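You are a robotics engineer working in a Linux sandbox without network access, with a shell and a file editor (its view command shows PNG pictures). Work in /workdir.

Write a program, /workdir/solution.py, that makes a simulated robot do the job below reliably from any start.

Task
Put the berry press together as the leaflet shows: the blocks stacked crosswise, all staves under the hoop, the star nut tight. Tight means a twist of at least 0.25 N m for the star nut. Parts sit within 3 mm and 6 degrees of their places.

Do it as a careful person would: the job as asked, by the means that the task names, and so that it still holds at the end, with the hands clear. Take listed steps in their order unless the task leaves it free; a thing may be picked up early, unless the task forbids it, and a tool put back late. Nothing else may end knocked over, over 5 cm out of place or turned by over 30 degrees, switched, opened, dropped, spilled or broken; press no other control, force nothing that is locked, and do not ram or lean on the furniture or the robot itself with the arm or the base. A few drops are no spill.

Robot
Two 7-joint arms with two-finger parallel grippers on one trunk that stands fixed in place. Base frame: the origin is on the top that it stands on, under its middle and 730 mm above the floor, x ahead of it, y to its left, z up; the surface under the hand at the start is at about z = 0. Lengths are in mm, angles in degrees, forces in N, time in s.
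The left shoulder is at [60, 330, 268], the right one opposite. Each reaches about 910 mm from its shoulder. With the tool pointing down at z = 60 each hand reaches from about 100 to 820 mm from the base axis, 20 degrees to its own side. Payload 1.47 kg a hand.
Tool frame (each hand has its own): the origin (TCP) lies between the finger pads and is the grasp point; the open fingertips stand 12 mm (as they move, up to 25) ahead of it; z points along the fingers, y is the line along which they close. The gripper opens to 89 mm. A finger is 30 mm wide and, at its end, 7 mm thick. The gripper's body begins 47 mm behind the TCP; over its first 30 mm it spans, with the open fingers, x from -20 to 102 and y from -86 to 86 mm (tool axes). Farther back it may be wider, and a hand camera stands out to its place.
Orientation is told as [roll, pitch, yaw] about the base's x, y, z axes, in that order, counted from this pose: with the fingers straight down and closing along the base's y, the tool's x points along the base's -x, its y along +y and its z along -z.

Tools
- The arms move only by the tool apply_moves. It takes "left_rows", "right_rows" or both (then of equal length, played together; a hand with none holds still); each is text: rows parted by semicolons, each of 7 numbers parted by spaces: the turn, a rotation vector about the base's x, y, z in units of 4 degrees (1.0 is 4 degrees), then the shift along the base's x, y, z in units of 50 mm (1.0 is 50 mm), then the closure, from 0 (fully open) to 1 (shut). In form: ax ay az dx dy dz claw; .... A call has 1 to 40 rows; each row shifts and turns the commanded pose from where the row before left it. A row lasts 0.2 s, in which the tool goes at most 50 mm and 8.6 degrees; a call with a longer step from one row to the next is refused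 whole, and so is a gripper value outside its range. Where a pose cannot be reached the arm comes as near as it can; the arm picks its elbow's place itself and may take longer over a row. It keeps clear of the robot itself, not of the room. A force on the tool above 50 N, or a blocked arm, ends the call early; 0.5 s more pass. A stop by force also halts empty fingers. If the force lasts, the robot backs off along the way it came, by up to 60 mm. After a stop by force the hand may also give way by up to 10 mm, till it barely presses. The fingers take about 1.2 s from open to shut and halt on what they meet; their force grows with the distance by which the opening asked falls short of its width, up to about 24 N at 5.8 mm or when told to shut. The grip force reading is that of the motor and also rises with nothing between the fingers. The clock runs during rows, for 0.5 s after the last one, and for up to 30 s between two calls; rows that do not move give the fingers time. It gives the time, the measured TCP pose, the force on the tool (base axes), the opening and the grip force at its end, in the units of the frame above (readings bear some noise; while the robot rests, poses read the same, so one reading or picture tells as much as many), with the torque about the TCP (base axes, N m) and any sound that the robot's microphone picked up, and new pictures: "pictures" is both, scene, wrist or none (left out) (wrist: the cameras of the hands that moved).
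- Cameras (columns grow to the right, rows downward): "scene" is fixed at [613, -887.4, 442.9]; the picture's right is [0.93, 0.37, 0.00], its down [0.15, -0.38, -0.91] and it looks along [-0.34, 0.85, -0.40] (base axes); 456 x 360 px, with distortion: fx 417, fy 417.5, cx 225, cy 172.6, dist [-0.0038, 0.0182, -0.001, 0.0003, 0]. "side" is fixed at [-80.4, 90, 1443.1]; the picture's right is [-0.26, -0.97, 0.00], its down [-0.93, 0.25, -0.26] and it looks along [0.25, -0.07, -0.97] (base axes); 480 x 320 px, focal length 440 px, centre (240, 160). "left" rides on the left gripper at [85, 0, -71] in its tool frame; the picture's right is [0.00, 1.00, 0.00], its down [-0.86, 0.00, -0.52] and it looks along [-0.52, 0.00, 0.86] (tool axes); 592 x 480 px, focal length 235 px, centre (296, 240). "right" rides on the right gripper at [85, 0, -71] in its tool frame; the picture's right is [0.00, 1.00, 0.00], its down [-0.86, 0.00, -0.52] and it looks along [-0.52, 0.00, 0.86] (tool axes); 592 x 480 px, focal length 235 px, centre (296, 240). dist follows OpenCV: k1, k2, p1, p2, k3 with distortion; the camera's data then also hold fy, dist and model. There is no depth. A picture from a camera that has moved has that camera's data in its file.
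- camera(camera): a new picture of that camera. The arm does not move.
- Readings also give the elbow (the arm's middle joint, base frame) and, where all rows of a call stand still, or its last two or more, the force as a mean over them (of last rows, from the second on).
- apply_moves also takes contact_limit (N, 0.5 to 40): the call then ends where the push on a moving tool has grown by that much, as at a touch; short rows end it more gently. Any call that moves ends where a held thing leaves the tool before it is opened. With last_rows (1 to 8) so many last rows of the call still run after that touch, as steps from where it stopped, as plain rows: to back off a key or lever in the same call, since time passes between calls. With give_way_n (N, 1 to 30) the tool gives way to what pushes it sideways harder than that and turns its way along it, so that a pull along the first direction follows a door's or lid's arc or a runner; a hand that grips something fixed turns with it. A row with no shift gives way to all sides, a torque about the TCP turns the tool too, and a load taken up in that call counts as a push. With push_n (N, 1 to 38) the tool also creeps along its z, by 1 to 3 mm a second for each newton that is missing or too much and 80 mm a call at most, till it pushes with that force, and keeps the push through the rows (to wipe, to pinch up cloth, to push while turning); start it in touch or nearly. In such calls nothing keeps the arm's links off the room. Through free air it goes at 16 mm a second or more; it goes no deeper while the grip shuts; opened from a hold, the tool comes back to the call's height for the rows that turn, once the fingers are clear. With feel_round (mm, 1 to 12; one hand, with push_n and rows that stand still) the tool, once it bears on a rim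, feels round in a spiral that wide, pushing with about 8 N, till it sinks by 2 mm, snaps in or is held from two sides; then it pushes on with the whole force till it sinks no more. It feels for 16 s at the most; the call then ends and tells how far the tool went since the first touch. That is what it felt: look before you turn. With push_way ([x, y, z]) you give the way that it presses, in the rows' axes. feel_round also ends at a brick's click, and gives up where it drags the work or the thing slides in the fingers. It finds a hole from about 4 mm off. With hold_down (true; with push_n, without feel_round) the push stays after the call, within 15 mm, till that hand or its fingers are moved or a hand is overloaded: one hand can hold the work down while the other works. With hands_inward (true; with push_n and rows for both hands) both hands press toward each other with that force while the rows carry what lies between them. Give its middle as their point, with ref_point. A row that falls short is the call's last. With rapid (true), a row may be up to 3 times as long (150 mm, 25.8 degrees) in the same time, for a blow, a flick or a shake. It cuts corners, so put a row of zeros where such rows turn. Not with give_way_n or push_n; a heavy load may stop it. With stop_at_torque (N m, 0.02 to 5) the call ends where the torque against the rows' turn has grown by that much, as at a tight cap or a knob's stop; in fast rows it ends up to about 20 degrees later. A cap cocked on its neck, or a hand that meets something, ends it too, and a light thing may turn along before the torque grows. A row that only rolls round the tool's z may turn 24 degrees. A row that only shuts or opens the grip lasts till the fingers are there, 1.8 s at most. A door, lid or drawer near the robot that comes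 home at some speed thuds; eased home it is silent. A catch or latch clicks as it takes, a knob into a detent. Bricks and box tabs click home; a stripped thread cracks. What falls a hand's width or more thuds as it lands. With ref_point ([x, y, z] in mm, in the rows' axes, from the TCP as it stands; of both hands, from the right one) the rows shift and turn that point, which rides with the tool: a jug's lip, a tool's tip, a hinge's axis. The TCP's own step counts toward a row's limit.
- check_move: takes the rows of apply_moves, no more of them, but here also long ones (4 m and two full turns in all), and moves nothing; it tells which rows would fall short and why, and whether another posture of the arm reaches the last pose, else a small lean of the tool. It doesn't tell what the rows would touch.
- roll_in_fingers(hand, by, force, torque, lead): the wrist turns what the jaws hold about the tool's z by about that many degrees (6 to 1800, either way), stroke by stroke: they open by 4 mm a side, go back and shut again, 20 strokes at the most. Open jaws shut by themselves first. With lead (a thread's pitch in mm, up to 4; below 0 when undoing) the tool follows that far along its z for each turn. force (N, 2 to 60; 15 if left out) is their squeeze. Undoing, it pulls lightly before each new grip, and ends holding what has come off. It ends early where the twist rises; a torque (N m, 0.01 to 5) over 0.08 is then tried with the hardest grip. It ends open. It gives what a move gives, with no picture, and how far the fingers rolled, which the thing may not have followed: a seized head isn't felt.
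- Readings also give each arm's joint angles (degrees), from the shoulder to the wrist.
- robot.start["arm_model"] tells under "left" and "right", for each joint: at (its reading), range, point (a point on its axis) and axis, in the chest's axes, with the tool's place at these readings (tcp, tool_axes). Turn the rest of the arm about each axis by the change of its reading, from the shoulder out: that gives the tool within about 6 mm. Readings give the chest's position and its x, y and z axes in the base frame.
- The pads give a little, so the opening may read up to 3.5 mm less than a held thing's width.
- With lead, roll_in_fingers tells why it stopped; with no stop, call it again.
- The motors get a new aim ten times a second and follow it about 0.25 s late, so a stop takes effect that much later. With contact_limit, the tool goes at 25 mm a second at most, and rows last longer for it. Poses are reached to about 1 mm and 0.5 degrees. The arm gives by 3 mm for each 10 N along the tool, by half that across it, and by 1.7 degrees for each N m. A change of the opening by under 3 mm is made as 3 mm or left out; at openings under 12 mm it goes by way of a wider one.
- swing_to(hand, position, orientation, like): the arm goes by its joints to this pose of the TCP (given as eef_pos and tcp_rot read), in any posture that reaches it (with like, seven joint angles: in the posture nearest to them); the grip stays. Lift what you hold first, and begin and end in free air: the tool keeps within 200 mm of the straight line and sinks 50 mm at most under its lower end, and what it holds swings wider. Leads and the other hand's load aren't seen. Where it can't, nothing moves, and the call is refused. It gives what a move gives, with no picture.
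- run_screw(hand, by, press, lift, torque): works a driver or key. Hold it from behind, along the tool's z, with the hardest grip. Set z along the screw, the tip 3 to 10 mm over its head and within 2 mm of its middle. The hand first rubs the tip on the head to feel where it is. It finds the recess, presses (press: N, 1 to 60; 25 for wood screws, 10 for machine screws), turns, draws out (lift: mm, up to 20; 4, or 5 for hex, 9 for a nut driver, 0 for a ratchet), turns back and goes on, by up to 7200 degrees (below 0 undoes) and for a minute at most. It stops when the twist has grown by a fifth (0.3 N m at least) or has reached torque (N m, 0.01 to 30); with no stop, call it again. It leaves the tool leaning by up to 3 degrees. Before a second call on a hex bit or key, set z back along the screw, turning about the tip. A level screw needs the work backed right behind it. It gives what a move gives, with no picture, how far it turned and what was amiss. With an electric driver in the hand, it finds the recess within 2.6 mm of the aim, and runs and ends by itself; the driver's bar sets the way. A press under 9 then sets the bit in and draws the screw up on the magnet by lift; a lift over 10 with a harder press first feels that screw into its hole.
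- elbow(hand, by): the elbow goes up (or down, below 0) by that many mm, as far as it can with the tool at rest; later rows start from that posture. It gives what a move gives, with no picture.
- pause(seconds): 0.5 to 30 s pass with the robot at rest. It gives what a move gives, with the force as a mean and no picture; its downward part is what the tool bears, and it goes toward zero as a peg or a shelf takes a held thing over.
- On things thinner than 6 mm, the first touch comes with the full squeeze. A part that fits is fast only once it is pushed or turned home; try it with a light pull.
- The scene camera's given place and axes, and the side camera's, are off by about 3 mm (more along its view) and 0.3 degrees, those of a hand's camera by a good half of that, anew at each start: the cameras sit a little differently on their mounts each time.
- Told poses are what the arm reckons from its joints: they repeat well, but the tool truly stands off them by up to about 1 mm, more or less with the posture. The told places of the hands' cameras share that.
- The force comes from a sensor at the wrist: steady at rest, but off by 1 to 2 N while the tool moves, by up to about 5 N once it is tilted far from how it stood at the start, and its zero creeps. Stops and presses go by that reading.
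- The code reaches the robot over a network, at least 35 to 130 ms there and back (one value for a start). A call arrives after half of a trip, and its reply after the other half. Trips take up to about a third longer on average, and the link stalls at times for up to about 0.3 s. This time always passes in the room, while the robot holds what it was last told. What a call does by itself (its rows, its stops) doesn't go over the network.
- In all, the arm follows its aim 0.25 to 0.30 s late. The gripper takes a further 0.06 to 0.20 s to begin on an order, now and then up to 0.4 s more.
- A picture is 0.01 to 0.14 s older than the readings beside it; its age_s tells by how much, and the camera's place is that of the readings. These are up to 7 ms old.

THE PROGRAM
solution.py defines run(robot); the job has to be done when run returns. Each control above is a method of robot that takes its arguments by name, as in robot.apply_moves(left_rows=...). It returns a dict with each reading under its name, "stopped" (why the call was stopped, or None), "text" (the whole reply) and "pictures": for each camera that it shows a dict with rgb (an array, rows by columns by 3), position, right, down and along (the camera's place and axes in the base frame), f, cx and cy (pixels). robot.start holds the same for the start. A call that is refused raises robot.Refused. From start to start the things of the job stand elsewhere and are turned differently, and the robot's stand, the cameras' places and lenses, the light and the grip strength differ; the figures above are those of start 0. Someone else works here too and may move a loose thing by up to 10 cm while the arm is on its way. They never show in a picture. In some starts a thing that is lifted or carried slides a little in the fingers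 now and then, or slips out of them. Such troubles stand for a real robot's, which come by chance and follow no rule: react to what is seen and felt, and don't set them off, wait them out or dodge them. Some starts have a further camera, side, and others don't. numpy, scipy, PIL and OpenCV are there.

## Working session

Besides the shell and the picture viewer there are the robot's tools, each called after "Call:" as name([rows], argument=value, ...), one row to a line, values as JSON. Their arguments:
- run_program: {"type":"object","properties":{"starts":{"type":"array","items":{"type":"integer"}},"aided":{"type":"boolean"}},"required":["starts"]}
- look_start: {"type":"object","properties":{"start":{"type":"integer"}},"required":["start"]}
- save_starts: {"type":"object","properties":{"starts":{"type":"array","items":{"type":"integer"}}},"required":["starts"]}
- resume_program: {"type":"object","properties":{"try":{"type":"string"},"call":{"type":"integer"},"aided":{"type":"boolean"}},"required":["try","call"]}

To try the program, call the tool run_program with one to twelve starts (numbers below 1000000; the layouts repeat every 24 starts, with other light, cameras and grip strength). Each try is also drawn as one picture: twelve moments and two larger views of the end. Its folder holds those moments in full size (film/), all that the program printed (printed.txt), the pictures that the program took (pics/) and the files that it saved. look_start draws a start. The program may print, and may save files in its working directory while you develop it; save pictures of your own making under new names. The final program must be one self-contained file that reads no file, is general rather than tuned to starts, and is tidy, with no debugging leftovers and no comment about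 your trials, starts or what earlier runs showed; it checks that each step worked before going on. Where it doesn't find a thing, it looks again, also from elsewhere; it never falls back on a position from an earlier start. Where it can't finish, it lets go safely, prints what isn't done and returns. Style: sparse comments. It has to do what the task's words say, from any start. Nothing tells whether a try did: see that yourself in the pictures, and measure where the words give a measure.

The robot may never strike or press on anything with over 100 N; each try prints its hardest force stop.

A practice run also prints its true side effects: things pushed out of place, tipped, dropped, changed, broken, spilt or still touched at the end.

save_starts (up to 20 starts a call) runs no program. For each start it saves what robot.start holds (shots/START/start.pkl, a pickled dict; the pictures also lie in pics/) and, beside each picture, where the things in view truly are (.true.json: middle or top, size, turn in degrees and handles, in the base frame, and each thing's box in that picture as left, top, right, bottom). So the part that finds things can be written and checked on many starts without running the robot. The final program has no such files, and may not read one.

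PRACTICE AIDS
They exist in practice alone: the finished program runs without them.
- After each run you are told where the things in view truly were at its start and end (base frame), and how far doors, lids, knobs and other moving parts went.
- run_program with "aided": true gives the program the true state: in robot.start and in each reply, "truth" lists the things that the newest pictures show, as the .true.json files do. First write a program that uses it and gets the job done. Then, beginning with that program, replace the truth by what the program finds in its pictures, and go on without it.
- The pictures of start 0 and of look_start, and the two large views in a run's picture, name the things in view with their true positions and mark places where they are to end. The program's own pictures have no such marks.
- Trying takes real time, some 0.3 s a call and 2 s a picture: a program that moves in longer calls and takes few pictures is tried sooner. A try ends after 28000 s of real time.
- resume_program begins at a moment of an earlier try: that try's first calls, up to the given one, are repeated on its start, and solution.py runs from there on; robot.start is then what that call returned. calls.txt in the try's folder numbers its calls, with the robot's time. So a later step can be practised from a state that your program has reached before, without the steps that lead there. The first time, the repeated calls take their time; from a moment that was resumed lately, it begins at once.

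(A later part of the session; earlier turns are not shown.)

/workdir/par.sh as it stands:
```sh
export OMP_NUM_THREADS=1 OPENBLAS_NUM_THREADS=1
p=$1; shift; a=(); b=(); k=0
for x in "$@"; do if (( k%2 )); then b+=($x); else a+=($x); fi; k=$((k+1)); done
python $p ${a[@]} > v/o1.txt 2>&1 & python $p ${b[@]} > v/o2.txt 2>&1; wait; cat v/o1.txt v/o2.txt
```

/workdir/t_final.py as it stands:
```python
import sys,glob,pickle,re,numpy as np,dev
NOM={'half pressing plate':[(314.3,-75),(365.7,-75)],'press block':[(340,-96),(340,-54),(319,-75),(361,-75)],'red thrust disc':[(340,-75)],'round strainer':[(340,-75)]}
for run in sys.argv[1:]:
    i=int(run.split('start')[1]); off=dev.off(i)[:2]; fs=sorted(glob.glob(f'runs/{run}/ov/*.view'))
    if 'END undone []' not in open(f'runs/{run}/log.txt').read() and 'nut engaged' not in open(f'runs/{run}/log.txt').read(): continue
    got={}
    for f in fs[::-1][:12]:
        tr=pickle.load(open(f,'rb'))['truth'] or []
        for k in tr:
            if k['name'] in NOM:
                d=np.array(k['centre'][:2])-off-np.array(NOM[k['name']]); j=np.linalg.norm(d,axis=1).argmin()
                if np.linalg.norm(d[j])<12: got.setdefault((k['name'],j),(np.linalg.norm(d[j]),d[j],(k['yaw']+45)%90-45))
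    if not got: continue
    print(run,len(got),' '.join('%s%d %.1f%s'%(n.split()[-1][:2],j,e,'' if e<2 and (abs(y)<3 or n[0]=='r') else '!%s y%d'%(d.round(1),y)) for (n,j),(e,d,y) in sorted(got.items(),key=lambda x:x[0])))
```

```bash
cd /workdir && grep -n '.\{121,\}' src/*.py; time ./par.sh t_plan.py $(seq 0 23) 2>&1 | cut -c1-330
```

```text
0 23s (fly 3) moves 24 swings 68 blocked 27  stL7 haL9 haR11[in 59 at 31] blR11 blL14[in 88 at 31] blR25* blR2 blR15* blR1 thR1 stL1 stR1 stR0 stR1 stR1[in 46 at 57] stL0 stL1 stL1[in 109 at 51] stL17* stL1 stR35*! stL1 hoR11 NL1
2 21s (fly 4) moves 26 swings 71 blocked 35  stL7 haL9 SHOVE(left [35. -3. -0.] gap 27.4 cost 24 tilt 44) haR14[in 38 at 31] blR4 blL13* blL15 blR18* blR2 blR21* blR2 thL3 stL1 stL2 stL1 stL0[in 99 at 23] stL1 stR0 stL1[in 26 at 57] stL18* stR0 stR16* stR1 stR48* stR1 hoR12 NR0
4 170s (fly 4) moves 24 swings 69 blocked 55  stL7 haR9 haL14[in 94 at 22] blL8 blL14[in 54 at 31] blR26* blR1 blR19*[3 legs] blR2 thR1 stL1 stR0 stR1 stR0 stR1[in 45 at 57] stL1[in 31 at 57] stR1 stR1[in 98 at 49] stL72*! stL1 stL17*[in 37 at 23] stL0[in 40 at 32] hoR11 NL9
6 27s (fly 6) moves 29 swings 80 blocked 92  stL7 haL9[in 63 at 31] haR5* haR13 blR15 blL21[in 42 at 31] blR7* blL16* blL9 blR21* blR8 thR1 stR0 stR1[in 45 at 57] stL1[in 109 at 23] stL1 stR1 stR15* stR1 stL15* stL1 stR16*[in 96 at 23] stR1 stL15* stL1 stL18*[in 94 at 23] stL1[in 49 at 31] hoR11[in 51 at 32] NL1
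8 29s (fly 4) moves 25 swings 71 blocked 37  stL7 SHOVE(left [-35.   0.  -0.] gap 5.0 cost 33 tilt 45) haL8 haL22*[in 72 at 57] haR14 blL14 blL15 blR7* blL17* blL9 blR30* blR8 thR1 stL0[in 29 at 23] stR1 stR1 stL0 stL1 stL1 stR1[in 45 at 57] stR1[in 92 at 23] stL1[in 74 at 31] stL19* stL1 hoR11 NL1
10 55s (fly 7) moves 28 swings 83 blocked 162  stL8 haL11 SHOVE(left [28. 35. -0.] gap 13.4 cost 9 tilt 45) haL17*[in 86 at 31] haR9 blL11* blL19* blL12 blR14*[edge 27 up][4 legs] blR6 blR5* blR9 blL21* blL9 thL1 stR1 stL1 stL1 stR1 stL1[edge 103 up] stL1[in 55 at 49] stR0[in 80 at 57] stL1 stR17* stL1 stR17* stR24 hoL11 NL1
12 15s (fly 3) moves 23 swings 62 blocked 9  stL7 haL9 haR9 blR7 blR12 blL13 blL9* blR1 thR1 stR1 stL0 stR0 stR1 stL1 stL1 stR1 stR1[in 41 at 57] stL1[in 59 at 58] stL6* stL15* stL1 hoR11[in 38 at 31] NL1
14 15s (fly 3) moves 25 swings 66 blocked 25  stL7 haL9 haR10[in 54 at 31] blR6 blR12 blR11* blR1 blL33*[in 27 at 24] blL10[in 30 at 32] thR0 stR0 stR1 stR0 stL1 stL1 stL0[in 96 at 23] stL1 stL17* stL1 stL15* stL1 stR10*[in 65 at 31] stL1 hoR11 NL1
16 19s (fly 5) moves 28 swings 84 blocked 55  stL7 haR12 haR2*[in 42 at 57] haR13 blL8 blR15 blR10* blL21* blR1 blL14*[in 38 at 31] blL13[in 40 at 32] thR1 stL1 stR1 stR1 stL1 stL1 stR1 stL22* stL1 stR14* stL1 stL18*[in 56 at 23] stL1[in 50 at 32] stR26* stL1 hoR11 NL1
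18 18s (fly 4) moves 26 swings 78 blocked 36  stL7 haL9 haR10 blR13 blR22* blR17* blR6 blL9* blR3 blR25* blR2 thR1 stR0 stL1 stR1 stL1 stR1 stL1[in 83 at 23] stR7[in 67 at 31] stR1[in 44 at 57] stR18* stL1 stR16* stL1 hoR11 NL1
20 12s (fly 3) moves 23 swings 62 blocked 18  stL7 haL8 haR9 blR6 blR14 blL13[in 61 at 31] blR33* blR12 thR1 stL1 stR1 stR3 stR1 stR1[in 99 at 49] stL2 stL0 stL1 stR12*[in 45 at 57] stL1 stR1[in 40 at 57] hoR11 NR7*[in 74 at 32] NR2[in 50 at 32]
22 13s (fly 5) moves 26 swings 75 blocked 88  stL7 haR9 haL9 blL6 blR15 blR41* blR1 blL20*[NOWAY put no clear way for the left arm] blL9 thR1 stL0 stR0 stR0 stL1 stR1[in 22 at 57] stR9[in 67 at 31] stL12* stL1 stL21*[3 legs] stR1 stR18*[in 72 at 23] stR1 stL17* stL1[in 20 at 32] hoR11 NL1
1 8s (fly 3) moves 23 swings 65 blocked 38  stR6 haL9 haR10[in 26 at 31] blL6 blR9 blR12 blL12[in 59 at 31] thR1 stR0 stL0 stL0[in 92 at 23] stR1 stR1 stR1 stR1 stR14* stL1 stL16* stL1 stR20*[in 70 at 23] stR20 hoR11 NL4
3 20s (fly 3) moves 27 swings 73 blocked 25  stL7 haL8 haR9 blR16 blR9* blR15* blL5 blL39* blL8 blR21* blR2 thR1 stL1 stL3 stL1[edge 98 up] stR0 stR1 stR0 stR1 stL1[in 34 at 23] stR19[in 87 at 31] stL18* stL15* stL1 hoR11 NR14* NR1
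5 13s (fly 3) moves 23 swings 68 blocked 34  stL7 haR9 haL13[edge 97 up] blR9 blR10 blL15[in 38 at 31] blR20* blR2 thR1 stL1 stR0 stR0 stR1 stR1 stR1 stL1 stR1[in 69 at 57] stR14* stL1 stR35*[in 101 at 23] stL1 hoR11 NL1
7 15s (fly 3) moves 24 swings 67 blocked 21  stL7 haL8[edge 91 up] haR11 blR7 blL10 blR9* blR1 blR13* blR1 thR1 stL1 stR0 stL1 stR1[in 68 at 57] stL1[in 26 at 31] stR1 stR3 stR1 stR20* stL1 stL18* stL1 hoR11 NL1
9 22s (fly 10) moves 26 swings 71 blocked 166  stL8 haL11 haL27*[in 75 at 32] haR20 blR13 blR42*[3 legs][3 legs] blL9 blL25*[edge 25 up] blL16[in 50 at 32] blL23* blL14 thR1 stR1 stL0 stL0 stL1 stL1 stL1 stL1[in 107 at 49] stL1[in 107 at 24] stL15* stR1 stR21*[in 61 at 31] stL24 hoL11 NL1
11 11s (fly 3) moves 23 swings 65 blocked 20  stL7 haR9 haL14[in 63 at 31] blL6 blR15 blL14 blR11* blR1 thR1 stL1 stR0 stR0 stL1 stL1[edge 84 up] stL1 stL1 stR0[in 31 at 57] stR37* stL1 stL18* stL1 hoR11 NL1
13 25s (fly 4) moves 25 swings 68 blocked 66  stL7 haR12 haL14[in 100 at 48] blR10 blL21* blL11 blR20* blR3 blR14* blR2 thR1 stL0 stL1 stL2 stL1 stL0 stL1[in 76 at 31] stR0[in 84 at 57] stR17* stR13 stR24* stR1 stR21 hoR11[in 34 at 31] NL1
15 15s (fly 3) moves 26 swings 66 blocked 11  stL7 haL8 haL13*[in 55 at 31] haR15 blR7 blL9[in 79 at 31] blR23 blR13* blR5 thR1 stL1 stL1 stR1 stL0[in 80 at 31] stL1[in 20 at 57] stR0[in 86 at 57] stR1 stR15* stR1 stR16* stR1 stL16* stL1 hoR11 NR13*[in 78 at 32] NR5[in 40 at 32]
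17 18s (fly 3) moves 25 swings 72 blocked 21  stL7 haL8 haR41[edge 84 up] blR12 blL17 blR8* blL16* blR1 blR44* blR2 thL8 stR0 stL1 stL1 stL1 stL1[in 85 at 31] stL1 stR1[in 74 at 57] stR13[in 83 at 31] stL14* stL1 stR20* stL1 hoR11 NL1
19 13s (fly 3) moves 25 swings 67 blocked 20  stL7 haL22[edge 105 up] haL12*[in 21 at 31] haR11 blL6 blL9 blR33 blL22*[edge 55 up] blL12[in 49 at 31] thR1 stL1 stL0[in 55 at 31] stR1 stR1 stR1[in 78 at 58] stL1 stL1[in 49 at 57] stL17* stL1 stR15* stL1 stL15* stL1 hoR11 NL1
21 24s (fly 4) moves 25 swings 70 blocked 41  stL7 haL8 haL17[in 59 at 31] blR13 blL41* blL11[in 29 at 31] blL13* blR8 blR32* blR8 thR1 stL1 stR1 stL1 stR0 stR1 stL0[in 87 at 57] stL1[in 86 at 31] stL1 stR14*[in 39 at 89][3 legs] stL1 stL25* stL1 hoR11 NL1
23 16s (fly 5) moves 25 swings 72 blocked 52  stR7 haL10 haL14*[in 56 at 57] haL14 blR12 blL15 blL21* blL8 blR25* blL5 thR1 stL0[in 28 at 23] stL1 stL1[in 107 at 49] stL2[in 108 at 23] stR1 stR1 stL1 stL1 stR17* stR2 stR14*[in 107 at 23] stR1 hoL11 NL1
real	6m55.538s
user	9m58.599s
sys	0m10.765s
```

```bash
cd /workdir && cat solution.py && grep -n "rule_out\|mates" src/*.py && df -h /workdir | tail -1 && free -m | head -2
```

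```text
exec(open('/workdir/harness.py').read())
ST['limit']=14; ST['back']=4
def run(robot): main(robot)
src/h_pilot.py:65:    def rule_out(self, stop):
src/h_pilot.py:78:                self.rule_out(stop)
src/j_job.py:251:        mates = [other for other in self.scene.all(PLATE) if seat and other.seat and thing.shape is PLATE]
src/j_job.py:252:        for mate in mates:
src/j_job.py:254:        if not mates and self.watch.review(thing, views) and thing.level:
/dev/vda        252G   45G   38G  55% /
               total        used        free      shared  buff/cache   available
Mem:            3984         385        3437          13         404        3598
```

Call:
run_program(starts=[139,143,141,120,121,122,131,132], aided=true)

```text
start 139: the program ran to its end; ended at 1980 s after 1273 calls; force stops 0; side effects: none; picture: runs/058_start139/film.png
truly, at the start (base frame, mm): round strainer middle [338.0, 213.0, 18.0], turned 111.0 degrees; half pressing plate middle [377.0, 461.0, 13.0], turned -179.0 degrees; half pressing plate middle [264.0, 377.0, 16.0], turned 81.0 degrees; press block middle [149.0, 410.0, 17.0], turned 159.0 degrees; press block middle [154.0, 13.0, 17.0], turned 54.0 degrees; press block middle [153.0, 123.0, 18.0], turned 22.0 degrees; press block middle [209.0, -280.0, 21.0], turned 155.0 degrees; red thrust disc middle [404.0, -159.0, 13.0], turned -172.0 degrees; basket stave middle [486.0, -8.0, 58.0], turned -108.0 degrees; basket stave middle [494.0, 196.0, 58.0], turned -86.0 degrees; basket stave middle [536.0, 298.0, 50.0], turned 81.0 degrees; basket stave middle [498.0, 405.0, 58.0], turned -109.0 degrees; basket stave middle [385.0, 410.0, 58.0], turned 11.0 degrees; basket stave middle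 [554.0, 131.0, 30.0], turned 92.0 degrees; basket stave middle [497.0, -56.0, 58.0], turned 41.0 degrees; basket stave middle [580.0, -299.0, 6.0], turned -81.0 degrees
truly, at the end (base frame, mm): round strainer middle [340.0, 24.0, 45.0], turned 105.0 degrees; half pressing plate middle [365.0, 25.0, 48.0], turned -89.0 degrees; half pressing plate middle [315.0, 26.0, 48.0], turned 91.0 degrees; press block middle [360.0, 25.0, 95.0], turned 90.0 degrees; press block middle [319.0, 24.0, 95.0], turned 90.0 degrees; press block middle [340.0, 4.0, 69.0], turned 0.0 degrees; press block middle [340.0, 45.0, 69.0], turned -1.0 degrees; red thrust disc middle [340.0, 26.0, 113.0], turned -157.0 degrees; basket stave middle [360.0, -35.0, 86.0], turned -162.0 degrees; basket stave middle [392.0, 62.0, 86.0], turned -54.0 degrees; basket stave middle [288.0, -13.0, 86.0], turned -54.0 degrees; basket stave middle [404.0, 25.0, 86.0], turned 90.0 degrees; basket stave middle [360.0, 86.0, 86.0], turned -18.0 degrees; basket stave middle [276.0, 25.0, 86.0], turned -90.0 degrees; basket stave middle [288.0, 62.0, 86.0], turned 54.0 degrees; basket stave middle [320.0, -36.0, 86.0], turned -18.0 degrees
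The press is put together and the star nut is tight.

start 143: the program ran to its end; ended at 1412 s after 745 calls; force stops 0; side effects: none; picture: runs/058_start143/film.png
truly, at the start (base frame, mm): round strainer middle [310.0, 260.0, 18.0], turned -90.0 degrees; half pressing plate middle [341.0, 410.0, 16.0], turned -90.0 degrees; half pressing plate middle [207.0, 462.0, 16.0], turned 60.0 degrees; press block middle [172.0, 351.0, 21.0], turned -80.0 degrees; press block middle [100.0, 127.0, 17.0], turned -57.0 degrees; press block middle [143.0, -210.0, 21.0], turned 173.0 degrees; press block middle [19.0, -244.0, 13.0], turned 158.0 degrees; red thrust disc middle [340.0, -95.0, 13.0], turned -90.0 degrees; basket stave middle [475.0, 177.0, 50.0], turned 81.0 degrees; basket stave middle [435.0, 120.0, 58.0], turned -168.0 degrees; basket stave middle [286.0, 514.0, 50.0], turned 57.0 degrees; basket stave middle [429.0, 513.0, 50.0], turned 63.0 degrees; basket stave middle [492.0, 434.0, 50.0], turned -160.0 degrees; basket stave middle [508.0, -70.0, 23.0], turned 4.0 degrees; basket stave middle [426.0, 69.0, 58.0], turned 21.0 degrees; basket stave middle [420.0, -193.0, 58.0], turned -90.0 degrees
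truly, at the end (base frame, mm): round strainer middle [289.0, 75.0, 45.0], turned -83.0 degrees; half pressing plate middle [264.0, 75.0, 48.0], turned 89.0 degrees; half pressing plate middle [315.0, 75.0, 48.0], turned -90.0 degrees; press block middle [269.0, 75.0, 95.0], turned -90.0 degrees; press block middle [290.0, 54.0, 69.0], turned 180.0 degrees; press block middle [291.0, 95.0, 69.0], turned -180.0 degrees; press block middle [311.0, 75.0, 95.0], turned -91.0 degrees; red thrust disc middle [290.0, 76.0, 113.0], turned -75.0 degrees; basket stave middle [342.0, 112.0, 86.0], turned 126.0 degrees; basket stave middle [270.0, 14.0, 86.0], turned 162.0 degrees; basket stave middle [238.0, 37.0, 86.0], turned -54.0 degrees; basket stave middle [354.0, 75.0, 86.0], turned -90.0 degrees; basket stave middle [310.0, 136.0, 86.0], turned 162.0 degrees; basket stave middle [238.0, 113.0, 86.0], turned 54.0 degrees; basket stave middle [226.0, 75.0, 86.0], turned -90.0 degrees; basket stave middle [309.0, 14.0, 86.0], turned -162.0 degrees
The press is put together and the star nut is tight.

start 141: the program ran to its end; ended at 1692 s after 1043 calls; force stops 0; side effects: none; picture: runs/058_start141/film.png
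truly, at the start (base frame, mm): round strainer middle [362.0, 223.0, 18.0], turned 104.0 degrees; half pressing plate middle [391.0, 360.0, 16.0], turned -90.0 degrees; half pressing plate middle [295.0, 414.0, 16.0], turned -121.0 degrees; press block middle [154.0, 288.0, 11.0], turned 95.0 degrees; press block middle [169.0, 158.0, 19.0], turned 113.0 degrees; press block middle [171.0, -207.0, 20.0], turned 155.0 degrees; press block middle [161.0, -292.0, 18.0], turned 141.0 degrees; red thrust disc middle [390.0, -145.0, 13.0], turned -90.0 degrees; basket stave middle [465.0, 95.0, 58.0], turned -116.0 degrees; basket stave middle [556.0, 71.0, 6.0], turned -20.0 degrees; basket stave middle [484.0, 442.0, 58.0], turned -166.0 degrees; basket stave middle [384.0, 441.0, 58.0], turned -36.0 degrees; basket stave middle [496.0, 266.0, 58.0], turned -78.0 degrees; basket stave middle [474.0, 10.0, 58.0], turned 21.0 degrees; basket stave middle [485.0, -34.0, 58.0], turned 128.0 degrees; basket stave middle [506.0, -207.0, 58.0], turned 33.0 degrees
truly, at the end (base frame, mm): round strainer middle [340.0, 24.0, 45.0], turned 98.0 degrees; half pressing plate middle [367.0, 25.0, 48.0], turned -89.0 degrees; half pressing plate middle [315.0, 26.0, 48.0], turned 90.0 degrees; press block middle [341.0, 5.0, 69.0], turned -179.0 degrees; press block middle [318.0, 26.0, 95.0], turned -90.0 degrees; press block middle [339.0, 45.0, 69.0], turned -180.0 degrees; press block middle [361.0, 27.0, 95.0], turned 90.0 degrees; red thrust disc middle [340.0, 26.0, 113.0], turned -75.0 degrees; basket stave middle [392.0, 63.0, 86.0], turned -54.0 degrees; basket stave middle [321.0, -36.0, 86.0], turned -18.0 degrees; basket stave middle [404.0, 25.0, 86.0], turned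 90.0 degrees; basket stave middle [289.0, -12.0, 86.0], turned -54.0 degrees; basket stave middle [360.0, 86.0, 86.0], turned -18.0 degrees; basket stave middle [276.0, 25.0, 86.0], turned -91.0 degrees; basket stave middle [391.0, -13.0, 86.0], turned -126.0 degrees; basket stave middle [288.0, 63.0, 86.0], turned 54.0 degrees
The press is put together and the star nut is tight.

start 120: the program ran to its end; ended at 1265 s after 650 calls; force stops 0; side effects: none; picture: runs/058_start120/film.png
truly, at the start (base frame, mm): round strainer middle [360.0, 110.0, 18.0], turned -90.0 degrees; half pressing plate middle [391.0, 260.0, 16.0], turned -90.0 degrees; half pressing plate middle [287.0, 314.0, 16.0], turned -15.0 degrees; press block middle [190.0, 344.0, 21.0], turned 105.0 degrees; press block middle [154.0, 72.0, 18.0], turned -163.0 degrees; press block middle [152.0, -274.0, 18.0], turned -5.0 degrees; press block middle [158.0, -414.0, 18.0], turned 36.0 degrees; red thrust disc middle [377.0, -260.0, 13.0], turned 7.0 degrees; basket stave middle [553.0, 81.0, 10.0], turned -94.0 degrees; basket stave middle [466.0, 19.0, 58.0], turned -119.0 degrees; basket stave middle [538.0, 248.0, 50.0], turned 159.0 degrees; basket stave middle [542.0, 160.0, 50.0], turned 17.0 degrees; basket stave middle [434.0, 364.0, 50.0], turned 122.0 degrees; basket stave middle [504.0, -102.0, 58.0], turned 34.0 degrees; basket stave middle [482.0, -152.0, 58.0], turned -26.0 degrees; basket stave middle [548.0, -265.0, 6.0], turned -26.0 degrees
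truly, at the end (base frame, mm): round strainer middle [341.0, -75.0, 45.0], turned 128.0 degrees; half pressing plate middle [366.0, -75.0, 48.0], turned -89.0 degrees; half pressing plate middle [315.0, -76.0, 48.0], turned 91.0 degrees; press block middle [339.0, -54.0, 69.0], turned 180.0 degrees; press block middle [341.0, -97.0, 69.0], turned 0.0 degrees; press block middle [360.0, -76.0, 95.0], turned 90.0 degrees; press block middle [319.0, -76.0, 95.0], turned -90.0 degrees; red thrust disc middle [341.0, -75.0, 113.0], turned 6.0 degrees; basket stave middle [275.0, -75.0, 86.0], turned -90.0 degrees; basket stave middle [392.0, -37.0, 86.0], turned -54.0 degrees; basket stave middle [359.0, -14.0, 86.0], turned 162.0 degrees; basket stave middle [288.0, -113.0, 86.0], turned -54.0 degrees; basket stave middle [404.0, -75.0, 86.0], turned 90.0 degrees; basket stave middle [392.0, -113.0, 86.0], turned 55.0 degrees; basket stave middle [360.0, -136.0, 86.0], turned 18.0 degrees; basket stave middle [320.0, -15.0, 86.0], turned 18.0 degrees
The press is put together and the star nut is tight.

start 121: the program ran to its end; ended at 1451 s after 842 calls; force stops 0; side effects: none; picture: runs/058_start121/film.png
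truly, at the start (base frame, mm): round strainer middle [337.0, 94.0, 18.0], turned -85.0 degrees; half pressing plate middle [391.0, 260.0, 16.0], turned -90.0 degrees; half pressing plate middle [302.0, 281.0, 16.0], turned 80.0 degrees; press block middle [215.0, 315.0, 21.0], turned -61.0 degrees; press block middle [194.0, 94.0, 21.0], turned 124.0 degrees; press block middle [94.0, -155.0, 13.0], turned -152.0 degrees; press block middle [220.0, -395.0, 21.0], turned -90.0 degrees; red thrust disc middle [390.0, -245.0, 13.0], turned -90.0 degrees; basket stave middle [494.0, -51.0, 58.0], turned 4.0 degrees; basket stave middle [557.0, 112.0, 10.0], turned 114.0 degrees; basket stave middle [569.0, 165.0, 16.0], turned -179.0 degrees; basket stave middle [542.0, 208.0, 50.0], turned 178.0 degrees; basket stave middle [540.0, 348.0, 50.0], turned 7.0 degrees; basket stave middle [470.0, -235.0, 58.0], turned -90.0 degrees; basket stave middle [464.0, -182.0, 58.0], turned 119.0 degrees; basket stave middle [508.0, -369.0, 58.0], turned 46.0 degrees
truly, at the end (base frame, mm): round strainer middle [340.0, -75.0, 45.0], turned 139.0 degrees; half pressing plate middle [366.0, -74.0, 48.0], turned -89.0 degrees; half pressing plate middle [315.0, -75.0, 48.0], turned 91.0 degrees; press block middle [319.0, -75.0, 95.0], turned -90.0 degrees; press block middle [340.0, -54.0, 69.0], turned 0.0 degrees; press block middle [361.0, -76.0, 95.0], turned -91.0 degrees; press block middle [340.0, -95.0, 69.0], turned 180.0 degrees; red thrust disc middle [339.0, -76.0, 113.0], turned -20.0 degrees; basket stave middle [360.0, -136.0, 86.0], turned 18.0 degrees; basket stave middle [276.0, -75.0, 86.0], turned 90.0 degrees; basket stave middle [288.0, -113.0, 86.0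], turned 126.0 degrees; basket stave middle [392.0, -38.0, 86.0], turned 126.0 degrees; basket stave middle [359.0, -14.0, 86.0], turned -18.0 degrees; basket stave middle [288.0, -38.0, 86.0], turned -126.0 degrees; basket stave middle [404.0, -75.0, 86.0], turned -90.0 degrees; basket stave middle [320.0, -136.0, 86.0], turned -18.0 degrees
The press is put together and the star nut is tight.

start 122: the program ran to its end; ended at 1475 s after 790 calls; force stops 0; side effects: none; picture: runs/058_start122/film.png
truly, at the start (base frame, mm): round strainer middle [348.0, 111.0, 18.0], turned 129.0 degrees; half pressing plate middle [375.0, 271.0, 16.0], turned 90.0 degrees; half pressing plate middle [246.0, 297.0, 16.0], turned -95.0 degrees; press block middle [32.0, 205.0, 13.0], turned -101.0 degrees; press block middle [183.0, 102.0, 21.0], turned 51.0 degrees; press block middle [170.0, -236.0, 19.0], turned 64.0 degrees; press block middle [146.0, -416.0, 17.0], turned 153.0 degrees; red thrust disc middle [501.0, -58.0, 13.0], turned -97.0 degrees; basket stave middle [470.0, 85.0, 58.0], turned -90.0 degrees; basket stave middle [573.0, 93.0, 8.0], turned 93.0 degrees; basket stave middle [500.0, 176.0, 58.0], turned 69.0 degrees; basket stave middle [501.0, 283.0, 58.0], turned 134.0 degrees; basket stave middle [417.0, 356.0, 50.0], turned -16.0 degrees; basket stave middle [560.0, -202.0, 13.0], turned -86.0 degrees; basket stave middle [486.0, 2.0, 58.0], turned 158.0 degrees; basket stave middle [569.0, -342.0, 6.0], turned 96.0 degrees
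truly, at the end (base frame, mm): round strainer middle [341.0, -75.0, 45.0], turned -6.0 degrees; half pressing plate middle [315.0, -75.0, 48.0], turned 90.0 degrees; half pressing plate middle [366.0, -75.0, 48.0], turned -89.0 degrees; press block middle [340.0, -54.0, 69.0], turned 180.0 degrees; press block middle [340.0, -96.0, 69.0], turned 0.0 degrees; press block middle [319.0, -74.0, 95.0], turned -90.0 degrees; press block middle [361.0, -73.0, 95.0], turned -90.0 degrees; red thrust disc middle [340.0, -75.0, 113.0], turned -37.0 degrees; basket stave middle [288.0, -112.0, 86.0], turned -54.0 degrees; basket stave middle [289.0, -37.0, 86.0], turned 54.0 degrees; basket stave middle [405.0, -75.0, 86.0], turned -90.0 degrees; basket stave middle [320.0, -135.0, 86.0], turned 162.0 degrees; basket stave middle [360.0, -13.0, 86.0], turned -18.0 degrees; basket stave middle [392.0, -113.0, 86.0], turned 54.0 degrees; basket stave middle [392.0, -37.0, 86.0], turned 126.0 degrees; basket stave middle [321.0, -14.0, 86.0], turned 18.0 degrees
The press is put together and the star nut is tight.

start 131: the program ran to its end; ended at 1445 s after 820 calls; force stops 0; side effects: none; picture: runs/058_start131/film.png
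truly, at the start (base frame, mm): round strainer middle [360.0, 110.0, 18.0], turned -90.0 degrees; half pressing plate middle [388.0, 231.0, 16.0], turned 3.0 degrees; half pressing plate middle [297.0, 318.0, 16.0], turned 175.0 degrees; press block middle [130.0, 218.0, 13.0], turned -119.0 degrees; press block middle [163.0, 43.0, 19.0], turned -149.0 degrees; press block middle [200.0, -211.0, 21.0], turned -158.0 degrees; press block middle [191.0, -396.0, 21.0], turned -21.0 degrees; red thrust disc middle [379.0, -272.0, 13.0], turned -101.0 degrees; basket stave middle [533.0, 26.0, 50.0], turned -110.0 degrees; basket stave middle [470.0, 139.0, 58.0], turned -90.0 degrees; basket stave middle [542.0, 235.0, 50.0], turned -173.0 degrees; basket stave middle [536.0, 339.0, 50.0], turned -118.0 degrees; basket stave middle [534.0, 187.0, 50.0], turned 74.0 degrees; basket stave middle [493.0, -48.0, 58.0], turned -145.0 degrees; basket stave middle [561.0, -264.0, 11.0], turned -84.0 degrees; basket stave middle [470.0, -343.0, 58.0], turned -90.0 degrees
truly, at the end (base frame, mm): round strainer middle [341.0, -75.0, 45.0], turned 128.0 degrees; half pressing plate middle [366.0, -76.0, 48.0], turned -91.0 degrees; half pressing plate middle [315.0, -74.0, 48.0], turned 89.0 degrees; press block middle [318.0, -75.0, 95.0], turned -90.0 degrees; press block middle [340.0, -96.0, 69.0], turned -180.0 degrees; press block middle [341.0, -55.0, 69.0], turned 180.0 degrees; press block middle [362.0, -75.0, 95.0], turned -90.0 degrees; red thrust disc middle [340.0, -75.0, 113.0], turned -91.0 degrees; basket stave middle [392.0, -38.0, 86.0], turned -54.0 degrees; basket stave middle [360.0, -14.0, 86.0], turned -18.0 degrees; basket stave middle [404.0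, -75.0, 86.0], turned 90.0 degrees; basket stave middle [276.0, -75.0, 86.0], turned 90.0 degrees; basket stave middle [288.0, -113.0, 86.0], turned 126.0 degrees; basket stave middle [360.0, -136.0, 86.0], turned -162.0 degrees; basket stave middle [321.0, -14.0, 86.0], turned 18.0 degrees; basket stave middle [392.0, -113.0, 86.0], turned 54.0 degrees
The press is put together and the star nut is tight.

start 132: the program ran to its end; ended at 1342 s after 734 calls; force stops 0; side effects: none; picture: runs/058_start132/film.png
truly, at the start (base frame, mm): round strainer middle [360.0, 110.0, 18.0], turned -90.0 degrees; half pressing plate middle [391.0, 260.0, 16.0], turned -90.0 degrees; half pressing plate middle [306.0, 260.0, 16.0], turned -90.0 degrees; press block middle [67.0, 195.0, 13.0], turned -15.0 degrees; press block middle [182.0, 105.0, 21.0], turned -62.0 degrees; press block middle [120.0, -158.0, 13.0], turned -155.0 degrees; press block middle [249.0, -309.0, 21.0], turned -173.0 degrees; red thrust disc middle [390.0, -245.0, 13.0], turned -90.0 degrees; basket stave middle [506.0, 133.0, 58.0], turned -80.0 degrees; basket stave middle [561.0, 7.0, 14.0], turned 94.0 degrees; basket stave middle [470.0, 193.0, 58.0], turned -90.0 degrees; basket stave middle [506.0, 315.0, 58.0], turned -158.0 degrees; basket stave middle [543.0, 255.0, 50.0], turned 115.0 degrees; basket stave middle [459.0, -53.0, 58.0], turned -95.0 degrees; basket stave middle [501.0, -136.0, 58.0], turned 100.0 degrees; basket stave middle [470.0, -343.0, 58.0], turned -90.0 degrees
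truly, at the end (base frame, mm): round strainer middle [340.0, -75.0, 45.0], turned 134.0 degrees; half pressing plate middle [314.0, -75.0, 48.0], turned 89.0 degrees; half pressing plate middle [366.0, -75.0, 48.0], turned -90.0 degrees; press block middle [360.0, -74.0, 95.0], turned 90.0 degrees; press block middle [339.0, -54.0, 69.0], turned 0.0 degrees; press block middle [339.0, -97.0, 69.0], turned 0.0 degrees; press block middle [319.0, -75.0, 95.0], turned 90.0 degrees; red thrust disc middle [340.0, -75.0, 113.0], turned -60.0 degrees; basket stave middle [359.0, -14.0, 86.0], turned -18.0 degrees; basket stave middle [320.0, -14.0, 86.0], turned 18.0 degrees; basket stave middle [276.0, -75.0, 86.0], turned -90.0 degrees; basket stave middle [288.0, -112.0, 86.0], turned 126.0 degrees; basket stave middle [392.0, -37.0, 86.0], turned 126.0 degrees; basket stave middle [359.0, -136.0, 86.0], turned -162.0 degrees; basket stave middle [288.0, -37.0, 86.0], turned 54.0 degrees; basket stave middle [391.0, -113.0, 86.0], turned 54.0 degrees
The press is put together and the star nut is tight.
```

```bash
cd /workdir && ./brief 058_start139 058_start143 058_start141 058_start120 058_start121 058_start122 058_start131 058_start132 | cut -c1-170 | uniq -f3 | head -190; python t_final.py $(ls runs | grep -E '^058_')
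```

```text
== 058_start139
 108   122  222 SURVEY  ['(-0.4 0.3 1.8 -0.6 -0.6 -0.4)', '(2.0 -0.7 -3.4 2.0 1.3 -0.5)'] missing []
 118   173  254 TROUBLE could not make out or take hold of: strainer
 118   173  254 FIND ([array([337.81, 213.31,  17.38])],) 0
 176   218  297   GONE ['strainer (337.8 213.3 17.4) y75.0 t0.0 sc0.45L']
 176   218  298 SURVEY  ['(-0.4 0.3 1.8 -0.6 -0.6 -0.4)', '(2.0 -0.7 -3.4 2.0 1.3 -0.5)'] missing []
 219   308  398 PLAN half plates 0.1s half plate (263.4 376.6 16.5) y80.6 t2.6 sc0.75 left ASIDE to (275.1 288.7 7.8) gap 19.6 30.0 cost 7.7 1.0 2.8 w 50 op 72 62 tilt 20
 283   402  509 AUDIT 4
 293   422  530 TROUBLE the left hand did not get through
 294   423  531 FIND ([array([151.45,  10.91,  50.09])],) 0
 352   465  576 SURVEY  ['(-0.4 0.3 1.8 -0.6 -0.6 -0.4)', '(2.0 -0.7 -3.4 2.0 1.3 -0.5)'] missing []
 362   496  603    SOUND ['thud']
 362   496  603 TROUBLE the left hand did not get through
 363   496  604 FIND ([array([152.87,   8.34, 185.68])],) 1
 438   552  662 SURVEY  ['(-0.4 0.3 1.8 -0.6 -0.6 -0.4)', '(2.0 -0.7 -3.4 2.0 1.3 -0.5)'] missing []
 457   598  708 PLAN lower blocks 2.9s block (209.5 -280.6 20.9) y155.3 t0.0 sc0.78L right ASIDE to (225.1 194.5 20.8) gap 14.1 24.0 cost 6.8 0.0 4.5 w 22 op 44 34 tilt 3
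 500   673  790 PLAN upper blocks 2.1s block (148.5 409.3 17.0) y159.4 t7.5 sc0.70 left ASIDE to (225.0 404.5 20.7) gap 8.5 7.0 cost 10.4 1.5 10.6 w 74 op 89.0 86 tilt 40
 544   745  880 PLAN upper blocks 4.0s block (144.7 15.8 10.8) y75.8 t90.0 sc0.82L right ASIDE to (225.1 194.5 18.8) gap 8.5 9.6 cost 4.2 2.0 1.8 w 26 op 41 38 tilt 0 0
 567   787  922 PLAN upper blocks 0.7s block (225.2 194.5 18.8) y-103.4 t90.0 sc0.60L left ASIDE to (225.1 194.5 20.8) gap 25.7 26.9 cost 4.0 1.5 11.0 w 74 op 89.0 86 til
 580   810  943    SOUND ['thud']
 580   810  943 TROUBLE the left hand did not get through
 581   811  944 FIND ([array([223.92, 196.31, 180.49])],) 0
 638   861  989 SURVEY  ['(-0.4 0.3 1.8 -0.6 -0.6 -0.4)', '(2.0 -0.7 -3.4 2.0 1.3 -0.5)'] missing []
 638   861  990 PLAN upper blocks 0.7s block (224.8 195.2 19.0) y76.1 t90.0 sc0.77L left ASIDE to (225.1 194.5 20.8) gap 25.8 26.9 cost 4.0 1.5 11.0 w 74 op 89.0 86 tilt 
 649   891 1016    SOUND ['thud']
 649   891 1016 TROUBLE the left arm was stopped on its way
 650   892 1016 FIND ([array([215.77, 198.95, 226.01])],) 1
 725   948 1074 SURVEY  ['(-0.4 0.3 1.8 -0.6 -0.6 -0.4)', '(2.0 -0.7 -3.4 2.0 1.3 -0.5)'] missing []
 725   948 1076 PLAN upper blocks 1.9s block (123.6 150.9 10.8) y46.0 t90.0 sc0.78L left ASIDE to (225.1 194.5 20.8) gap 5.4 3.8 cost 17.6 1.5 18.4 w 74 op 89.0 86 tilt 4
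 757  1021 1144    SOUND ['thud']
 757  1021 1144 TROUBLE the left arm was stopped on its way
 758  1022 1145 FIND ([array([227.13, 141.43, 189.75])],) 2
 825  1093 1207 AUDIT 5
 825  1093 1207 SURVEY  ['(-0.4 0.3 1.8 -0.6 -0.6 -0.4)', '(2.0 -0.7 -3.4 2.0 1.3 -0.5)'] missing []
 825  1093 1210 PLAN upper blocks 3.0s block (222.4 138.0 18.9) y178.2 t90.0 sc0.78L right ASIDE to (225.1 194.5 18.8) gap 13.6 18.0 cost 1.2 2.0 1.2 w 26 op 48 38 tilt 0
 846  1132 1255 PLAN upper blocks 0.7s block (225.8 194.4 18.8) y178.6 t90.0 sc0.68L left ASIDE to (225.1 194.5 20.8) gap 5.3 26.9 cost 12.3 1.5 11.0 w 74 op 89.0 86 tilt
 859  1156 1278    SOUND ['thud']
 859  1156 1278 TROUBLE the left hand did not get through
 860  1156 1279 FIND ([array([224.92, 195.59, 181.06])],) 0
 917  1199 1328 SURVEY  ['(-0.4 0.3 1.8 -0.6 -0.6 -0.4)', '(2.0 -0.7 -3.4 2.0 1.3 -0.5)'] missing []
1272  1977 2477   NUT TOP 1.4413601349978649
1273  1980 2479 END undone [] robot time 2256
== 058_start143
 110   126  217 SURVEY  ['(0.2 -0.1 -4.0 -0.8 -1.1 0.6)', '(2.1 0.0 -1.9 0.1 -1.1 -2.6)'] missing []
 154   243  346 PLAN half plates 0.2s half plate (206.2 461.5 16.0) y60.6 t0.0 sc0.79L left ASIDE to (294.0 359.8 7.8) gap 6.0 30.0 cost 11.1 1.0 2.5 w 50 op 72 62 tilt 2
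 216   335  453 AUDIT 5
 259   412  542 PLAN upper blocks 0.5s block (171.3 351.1 21.0) y99.6 t0.0 sc0.80L left ASIDE to (224.1 355.5 20.8) gap 30.0 30.0 cost 12.0 1.5 8.4 w 74 op 89.0 86 tilt 5
 303   485  634 PLAN upper blocks 2.6s block (18.6 -243.6 12.9) y-22.3 t0.0 sc0.70L right ASIDE to (214.2 265.5 20.9) gap 3.3 11.8 cost 46.3 1.5 18.2 w 74 op 83 81 tilt 6
 308   492  639    REFUSED swing_to it found no way there; nothing moved
 323   523  658 TROUBLE no clear way for the right arm
 323   523  661 PLAN upper blocks 2.7s block (18.6 -243.6 12.9) y157.7 t0.0 sc0.70L right ASIDE to (294.1 335.6 20.8) gap 26.6 30.0 cost 12.9 7.1 4.9 w 22 op 44 34 tilt 4
 333   544  679    REFUSED swing_to it found no way there; nothing moved
 348   561  709 TROUBLE no clear way for the right arm
 349   562  710   REPLAN put 2
 351   564  714    REFUSED swing_to it found no way there; nothing moved
 365   571  736 TROUBLE no clear way for the right arm
 366   576  737   REPLAN put 2
 367   576  738    REFUSED swing_to it found no way there; nothing moved
 527   857 1078 AUDIT 4
 612  1012 1274    REFUSED swing_to it found no way there; nothing moved
 744  1410 1991   NUT TOP 1.3413601349978421
 745  1412 1993 END undone [] robot time 1805
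== 058_start141
 102   123  221 SURVEY  ['(-0.2 0.8 -0.5 3.0 -0.5 -0.3)', '(-0.5 2.0 -0.6 0.0 -2.0 -0.6)'] missing []
 103   123  238    REFUSED swing_to it found no way there; nothing moved
 188   296  402 AUDIT 5
 207   331  449 PLAN lower blocks 1.9s block (155.2 288.7 11.0) y94.6 t90.0 sc0.77L left ASIDE to (235.8 385.5 20.8) gap 3.4 18.7 cost 33.4 1.5 6.3 w 74 op 89.0 86 tilt 4
 219   356  469 TROUBLE the left hand did not get through
 220   357  470   REPLAN put 2
 259   421  559 PLAN upper blocks 3.8s block (169.5 158.3 18.0) y113.1 t13.5 sc0.79 left ASIDE to (225.7 195.5 20.9) gap 10.0 30.0 cost 6.8 3.3 4.0 w 22 op 44 34 tilt 27 
 270   441  577 TROUBLE the left hand did not get through
 271   442  577 FIND ([array([159.63, 153.28, 132.42])],) 0
 329   487  625 SURVEY  ['(-0.2 0.8 -0.5 3.0 -0.5 -0.3)', '(-0.5 2.0 -0.6 0.0 -2.0 -0.6)'] missing []
 329   487  626 PLAN upper blocks 1.0s block (193.4 130.0 18.9) y-66.5 t90.0 sc0.81L left ASIDE to (225.7 195.5 20.9) gap 7.4 26.8 cost 8.5 1.5 11.0 w 74 op 89.0 86 tilt 
 372   570  716 PLAN upper blocks 2.0s block (161.0 -291.6 17.5) y-39.1 t8.0 sc0.75 right ASIDE to (225.7 195.5 20.9) gap 7.0 24.9 cost 24.5 3.3 5.6 w 22 op 44 34 tilt 38
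 378   582  723 TROUBLE the block is out of reach this way
 378   582  724 PLAN upper blocks 1.0s block (161.0 -291.6 17.5) y-39.1 t8.0 sc0.75 right ASIDE to (225.7 195.5 20.9) gap 7.0 11.3 cost 20.5 3.3 13.2 w 22 op 44 34 tilt 3
 382   590  729 TROUBLE the block is out of reach this way
 382   590  730 PLAN upper blocks 0.9s block (161.0 -291.6 17.5) y140.9 t8.0 sc0.75 right ASIDE to (225.7 195.5 20.9) gap 4.5 11.1 cost 31.1 1.5 6.7 w 74 op 89.0 81 tilt 
 393   611  750    REFUSED swing_to it found no way there; nothing moved
 400   625  767 TROUBLE the block has met something too early
 401   626  768 FIND ([array([225.26, 195.55,  74.25]), array([225.26, 195.55,  74.25])],) 0
 461   672  820 SURVEY  ['(-0.2 0.8 -0.5 3.0 -0.5 -0.3)', '(-0.5 2.0 -0.6 0.0 -2.0 -0.6)'] missing []
 516   765  921 TROUBLE the left hand did not get through
 517   766  923 FIND ([array([485.32, 442.43, 108.67])],) 0
 576   813  969 SURVEY  ['(-0.2 0.8 -0.5 3.0 -0.5 -0.3)', '(-0.5 2.0 -0.6 0.0 -2.0 -0.6)'] missing []
 598   862 1030   LOWER  calls 6 height -1.0 side (-0.8 1.1)
 630   917 1109 TROUBLE the right hand did not get through
 631   918 1112 FIND ([array([472.23,  10.95, 167.39])],) 0
 705   990 1186 AUDIT 5
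 705   990 1186 SURVEY  ['(-0.2 0.8 -0.5 3.0 -0.5 -0.3)', '(-0.5 2.0 -0.6 0.0 -2.0 -0.6)'] missing []
 779  1119 1347 AUDIT 4
 851  1251 1492 TROUBLE the right hand did not get through
 852  1251 1492 FIND ([array([ 581.68, -343.59,   56.84])],) 0
 912  1300 1545 SURVEY  ['(-0.2 0.8 -0.5 3.0 -0.5 -0.3)', '(-0.5 2.0 -0.6 0.0 -2.0 -0.6)'] missing []
1042  1689 2241   NUT TOP 0.5413601349978592
1043  1692 2243 END undone [] robot time 2025
== 058_start120
 104   124  219 SURVEY  ['(-0.9 0.0 0.6 -0.4 -1.1 1.1)', '(1.3 0.9 1.2 3.0 0.4 0.4)'] missing []
 192   304  408 AUDIT 5
 235   381  505 PLAN upper blocks 1.3s block (152.3 -274.7 16.7) y-5.4 t6.5 sc0.69 right ASIDE to (225.2 94.7 21.1) gap 9.3 20.9 cost 19.5 1.5 6.3 w 22 op 44 34 tilt 38 4
 248   406  526    REFUSED swing_to it found no way there; nothing moved
 283   466  600 PLAN upper blocks 0.5s block (158.3 -414.4 17.1) y36.3 t7.9 sc0.69 right ASIDE to (225.2 94.7 21.1) gap 14.6 20.9 cost 6.9 1.5 7.1 w 74 op 89.0 86 tilt 39
 512   857 1065   LOWER  calls 4 height 0.1 side (1.3 -0.4)
 518   863 1077    REFUSED swing_to it found no way there; nothing moved
 649  1263 1782   NUT TOP 1.5413601349978876
 650  1265 1784 END undone [] robot time 1628
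== 058_start121
 102   134  220 SURVEY  ['(-0.9 1.9 2.2 0.4 0.6 -0.3)', '(0.1 0.1 1.4 1.9 0.3 -1.9)'] missing []
 190   317  407 AUDIT 5
 351   589  735 TROUBLE the right hand did not get through
 352   590  737 FIND ([array([ 508.43, -369.04,  109.28])],) 0
 412   640  789 SURVEY  ['(-0.9 1.9 2.2 0.4 0.6 -0.3)', '(0.1 0.1 1.4 1.9 0.3 -1.9)'] missing []
 563   917 1130 TROUBLE could not make out or take hold of: stave
 563   917 1130 FIND ([array([555.4 , 111.23,   9.45])],) 0
 622   964 1170   GONE ['stave (555.4 111.2 9.5) y-66.2 t85.9 sc0.63']
 622   964 1175 SURVEY  ['(-0.9 1.9 2.2 0.4 0.6 -0.3)', '(0.1 0.1 1.4 1.9 0.3 -1.9)'] missing []
 741  1178 1434    SOUND ['thud']
 741  1178 1435 TROUBLE the left hand did not get through
 742  1179 1435 FIND ([array([ 303.19, -212.28,  191.45])],) 0
 814  1238 1483 AUDIT 5
 814  1238 1483 SURVEY  ['(-0.9 1.9 2.2 0.4 0.6 -0.3)', '(0.1 0.1 1.4 1.9 0.3 -1.9)'] missing []
 841  1449 1996   NUT TOP 1.141360134997882
 842  1451 1998 END undone [] robot time 1844
== 058_start122
 102   130  221 SURVEY  ['(0.5 0.9 -0.7 0.3 2.1 0.3)', '(0.2 0.3 2.0 0.7 -0.1 -0.5)'] missing []
 146   246  346 PLAN shove ASIDE 3.5s half plate (246.9 296.8 15.9) y-95.0 t0.0 sc0.86L left (34.9 -3.1 -0.0) gap 27.8
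 158   266  363 TROUBLE could not make out or take hold of: half plate
 158   266  363 FIND ([array([277.53, 292.14,  15.81])],) 0
 216   311  404   GONE ['half plate (277.5 292.1 15.8) y-95.4 t0.0 sc0.09L']
 216   311  406 SURVEY  ['(0.5 0.9 -0.7 0.3 2.1 0.3)', '(0.2 0.3 2.0 0.7 -0.1 -0.5)'] missing []
 254   369  472 AUDIT 5
 273   403  514 PLAN lower blocks 2.7s block (33.8 204.6 13.0) y79.1 t0.0 sc0.83L left ASIDE to (225.8 205.0 21.0) gap 14.7 30.0 cost 9.4 0.0 4.0 w 22 op 44 34 tilt 30 30
 332   506  619 AUDIT 4
 332   506  619      block (342.0 -56.3 68.1) y-0.2 t0.2 sc0.73L LOOSE ERR(1.0 -0.3 -0.9) true y180.0 t0 
 332   506  619   CHECK block (342.0 -56.3 68.1) y-0.2 t0.2 sc0.73L NOT SEATED (2.3 0.3) ERR(1.0 -0.3 -0.9) true y180.0 t0 
 352   539  658 PLAN upper blocks 1.1s block (147.0 -416.1 16.4) y153.1 t5.9 sc0.77 right ASIDE to (225.9 95.0 21.0) gap 8.5 21.4 cost 12.2 0.0 6.3 w 22 op 44 34 tilt 39 
 397   618  748 PLAN upper blocks 1.4s block (170.7 -236.2 18.2) y64.0 t13.0 sc0.74 right ASIDE to (225.9 95.0 21.0) gap 9.1 28.4 cost 13.3 1.8 4.4 w 22 op 44 34 tilt 26 
 616  1003 1204 AUDIT 4
 626  1021 1223    REFUSED swing_to it found no way there; nothing moved
 789  1472 1971   NUT TOP 1.4413601349978933
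 790  1475 1973 END undone [] robot time 1816
== 058_start131
 102   127  224 SURVEY  ['(1.3 -0.1 -1.7 0.5 -2.5 1.3)', '(-1.4 -0.5 1.8 -0.6 -0.1 0.3)'] missing []
 161   275  375 TROUBLE the left hand did not get through
 162   276  376 FIND ([array([297.08, 254.64, 146.92])],) 0
 221   325  422 SURVEY  ['(1.3 -0.1 -1.7 0.5 -2.5 1.3)', '(-1.4 -0.5 1.8 -0.6 -0.1 0.3)'] missing []
 258   381  485 AUDIT 5
 289   439  549 TROUBLE the right hand did not get through
 290   440  549 FIND ([array([ 200.27, -210.45,  110.45])],) 0
 349   485  600 SURVEY  ['(1.3 -0.1 -1.7 0.5 -2.5 1.3)', '(-1.4 -0.5 1.8 -0.6 -0.1 0.3)'] missing []
 391   567  685 PLAN upper blocks 0.9s block (191.7 -395.5 21.0) y-21.1 t0.0 sc0.76L right ASIDE to (225.7 94.9 21.0) gap 13.9 28.4 cost 4.8 1.8 4.4 w 22 op 44 34 tilt 30
 446   661  787 TROUBLE the right hand did not get through
 447   662  788 FIND ([array([ 380.52, -272.22,  135.14])],) 0
 506   711  834 SURVEY  ['(1.3 -0.1 -1.7 0.5 -2.5 1.3)', '(-1.4 -0.5 1.8 -0.6 -0.1 0.3)'] missing []
 667  1010 1195   CHECK stave (393.7 -112.5 86.0) y-129.1 t0.1 sc0.49L seated (0.9 3.1) ERR(1.7 0.5 -0.0) true y54.0 t0 
 819  1443 1965   NUT TOP 1.5413601349978592
 820  1445 1966 END undone [] robot time 1806
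== 058_start132
 102   122  219 SURVEY  ['(2.5 -1.4 -1.3 -0.4 1.1 0.2)', '(1.4 -2.0 -0.4 -1.5 1.0 -0.8)'] missing []
 186   300  403 AUDIT 5
 216   354  468    REFUSED swing_to it found no way there; nothing moved
 250   412  536 PLAN upper blocks 1.3s block (248.4 -309.3 20.9) y6.8 t0.0 sc0.75L left ASIDE to (224.2 94.5 20.9) gap 9.8 17.2 cost 5.2 1.8 2.4 w 22 op 37 34 tilt 15 15
 386   641  812    SOUND ['thud']
 386   641  812 TROUBLE the left arm was stopped on its way
 387   642  813 FIND ([array([408.32,  47.28, 218.34])],) 0
 459   711  875 AUDIT 5
 459   711  875 SURVEY  ['(2.5 -1.4 -1.3 -0.4 1.1 0.2)', '(1.4 -2.0 -0.4 -1.5 1.0 -0.8)'] missing []
 519   818 1018   CHECK stave (403.1 -75.1 86.0) y-93.3 t0.2 sc0.50L seated (0.8 3.2)  
 580   916 1127 AUDIT 5
 733  1339 1854   NUT TOP 1.2413601349978478
 734  1342 1856 END undone [] robot time 1701
058_start120 8 pl0 1.2 pl1 0.3 bl0 1.4 bl1 1.0 bl2 1.0 bl3 1.4 di0 1.4 st0 1.0
058_start121 8 pl0 0.7 pl1 1.0 bl0 1.0 bl1 0.0 bl2 0.0 bl3 1.0 di0 1.4 st0 1.0
058_start122 8 pl0 0.7 pl1 0.3 bl0 0.0 bl1 0.0 bl2 1.4 bl3 2.0![0. 2.] y0 di0 0.0 st0 1.0
058_start131 8 pl0 1.2 pl1 1.0 bl0 0.0 bl1 1.4 bl2 1.0 bl3 0.0 di0 0.0 st0 1.0
058_start132 8 pl0 0.3 pl1 0.3 bl0 1.4 bl1 1.0 bl2 0.0 bl3 1.4 di0 0.0 st0 0.0
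058_start139 8 pl0 1.2 pl1 0.7 bl0 0.0 bl1 1.0 bl2 0.0 bl3 1.0 di0 1.0 st0 0.0
058_start141 8 pl0 1.2 pl1 1.3 bl0 1.4 bl1 1.4 bl2 1.4 bl3 2.0![0. 2.] y0 di0 0.0 st0 1.0
058_start143 8 pl0 0.3 pl1 0.7 bl0 0.0 bl1 1.4 bl2 0.0 bl3 0.0 di0 1.0 st0 0.0
```

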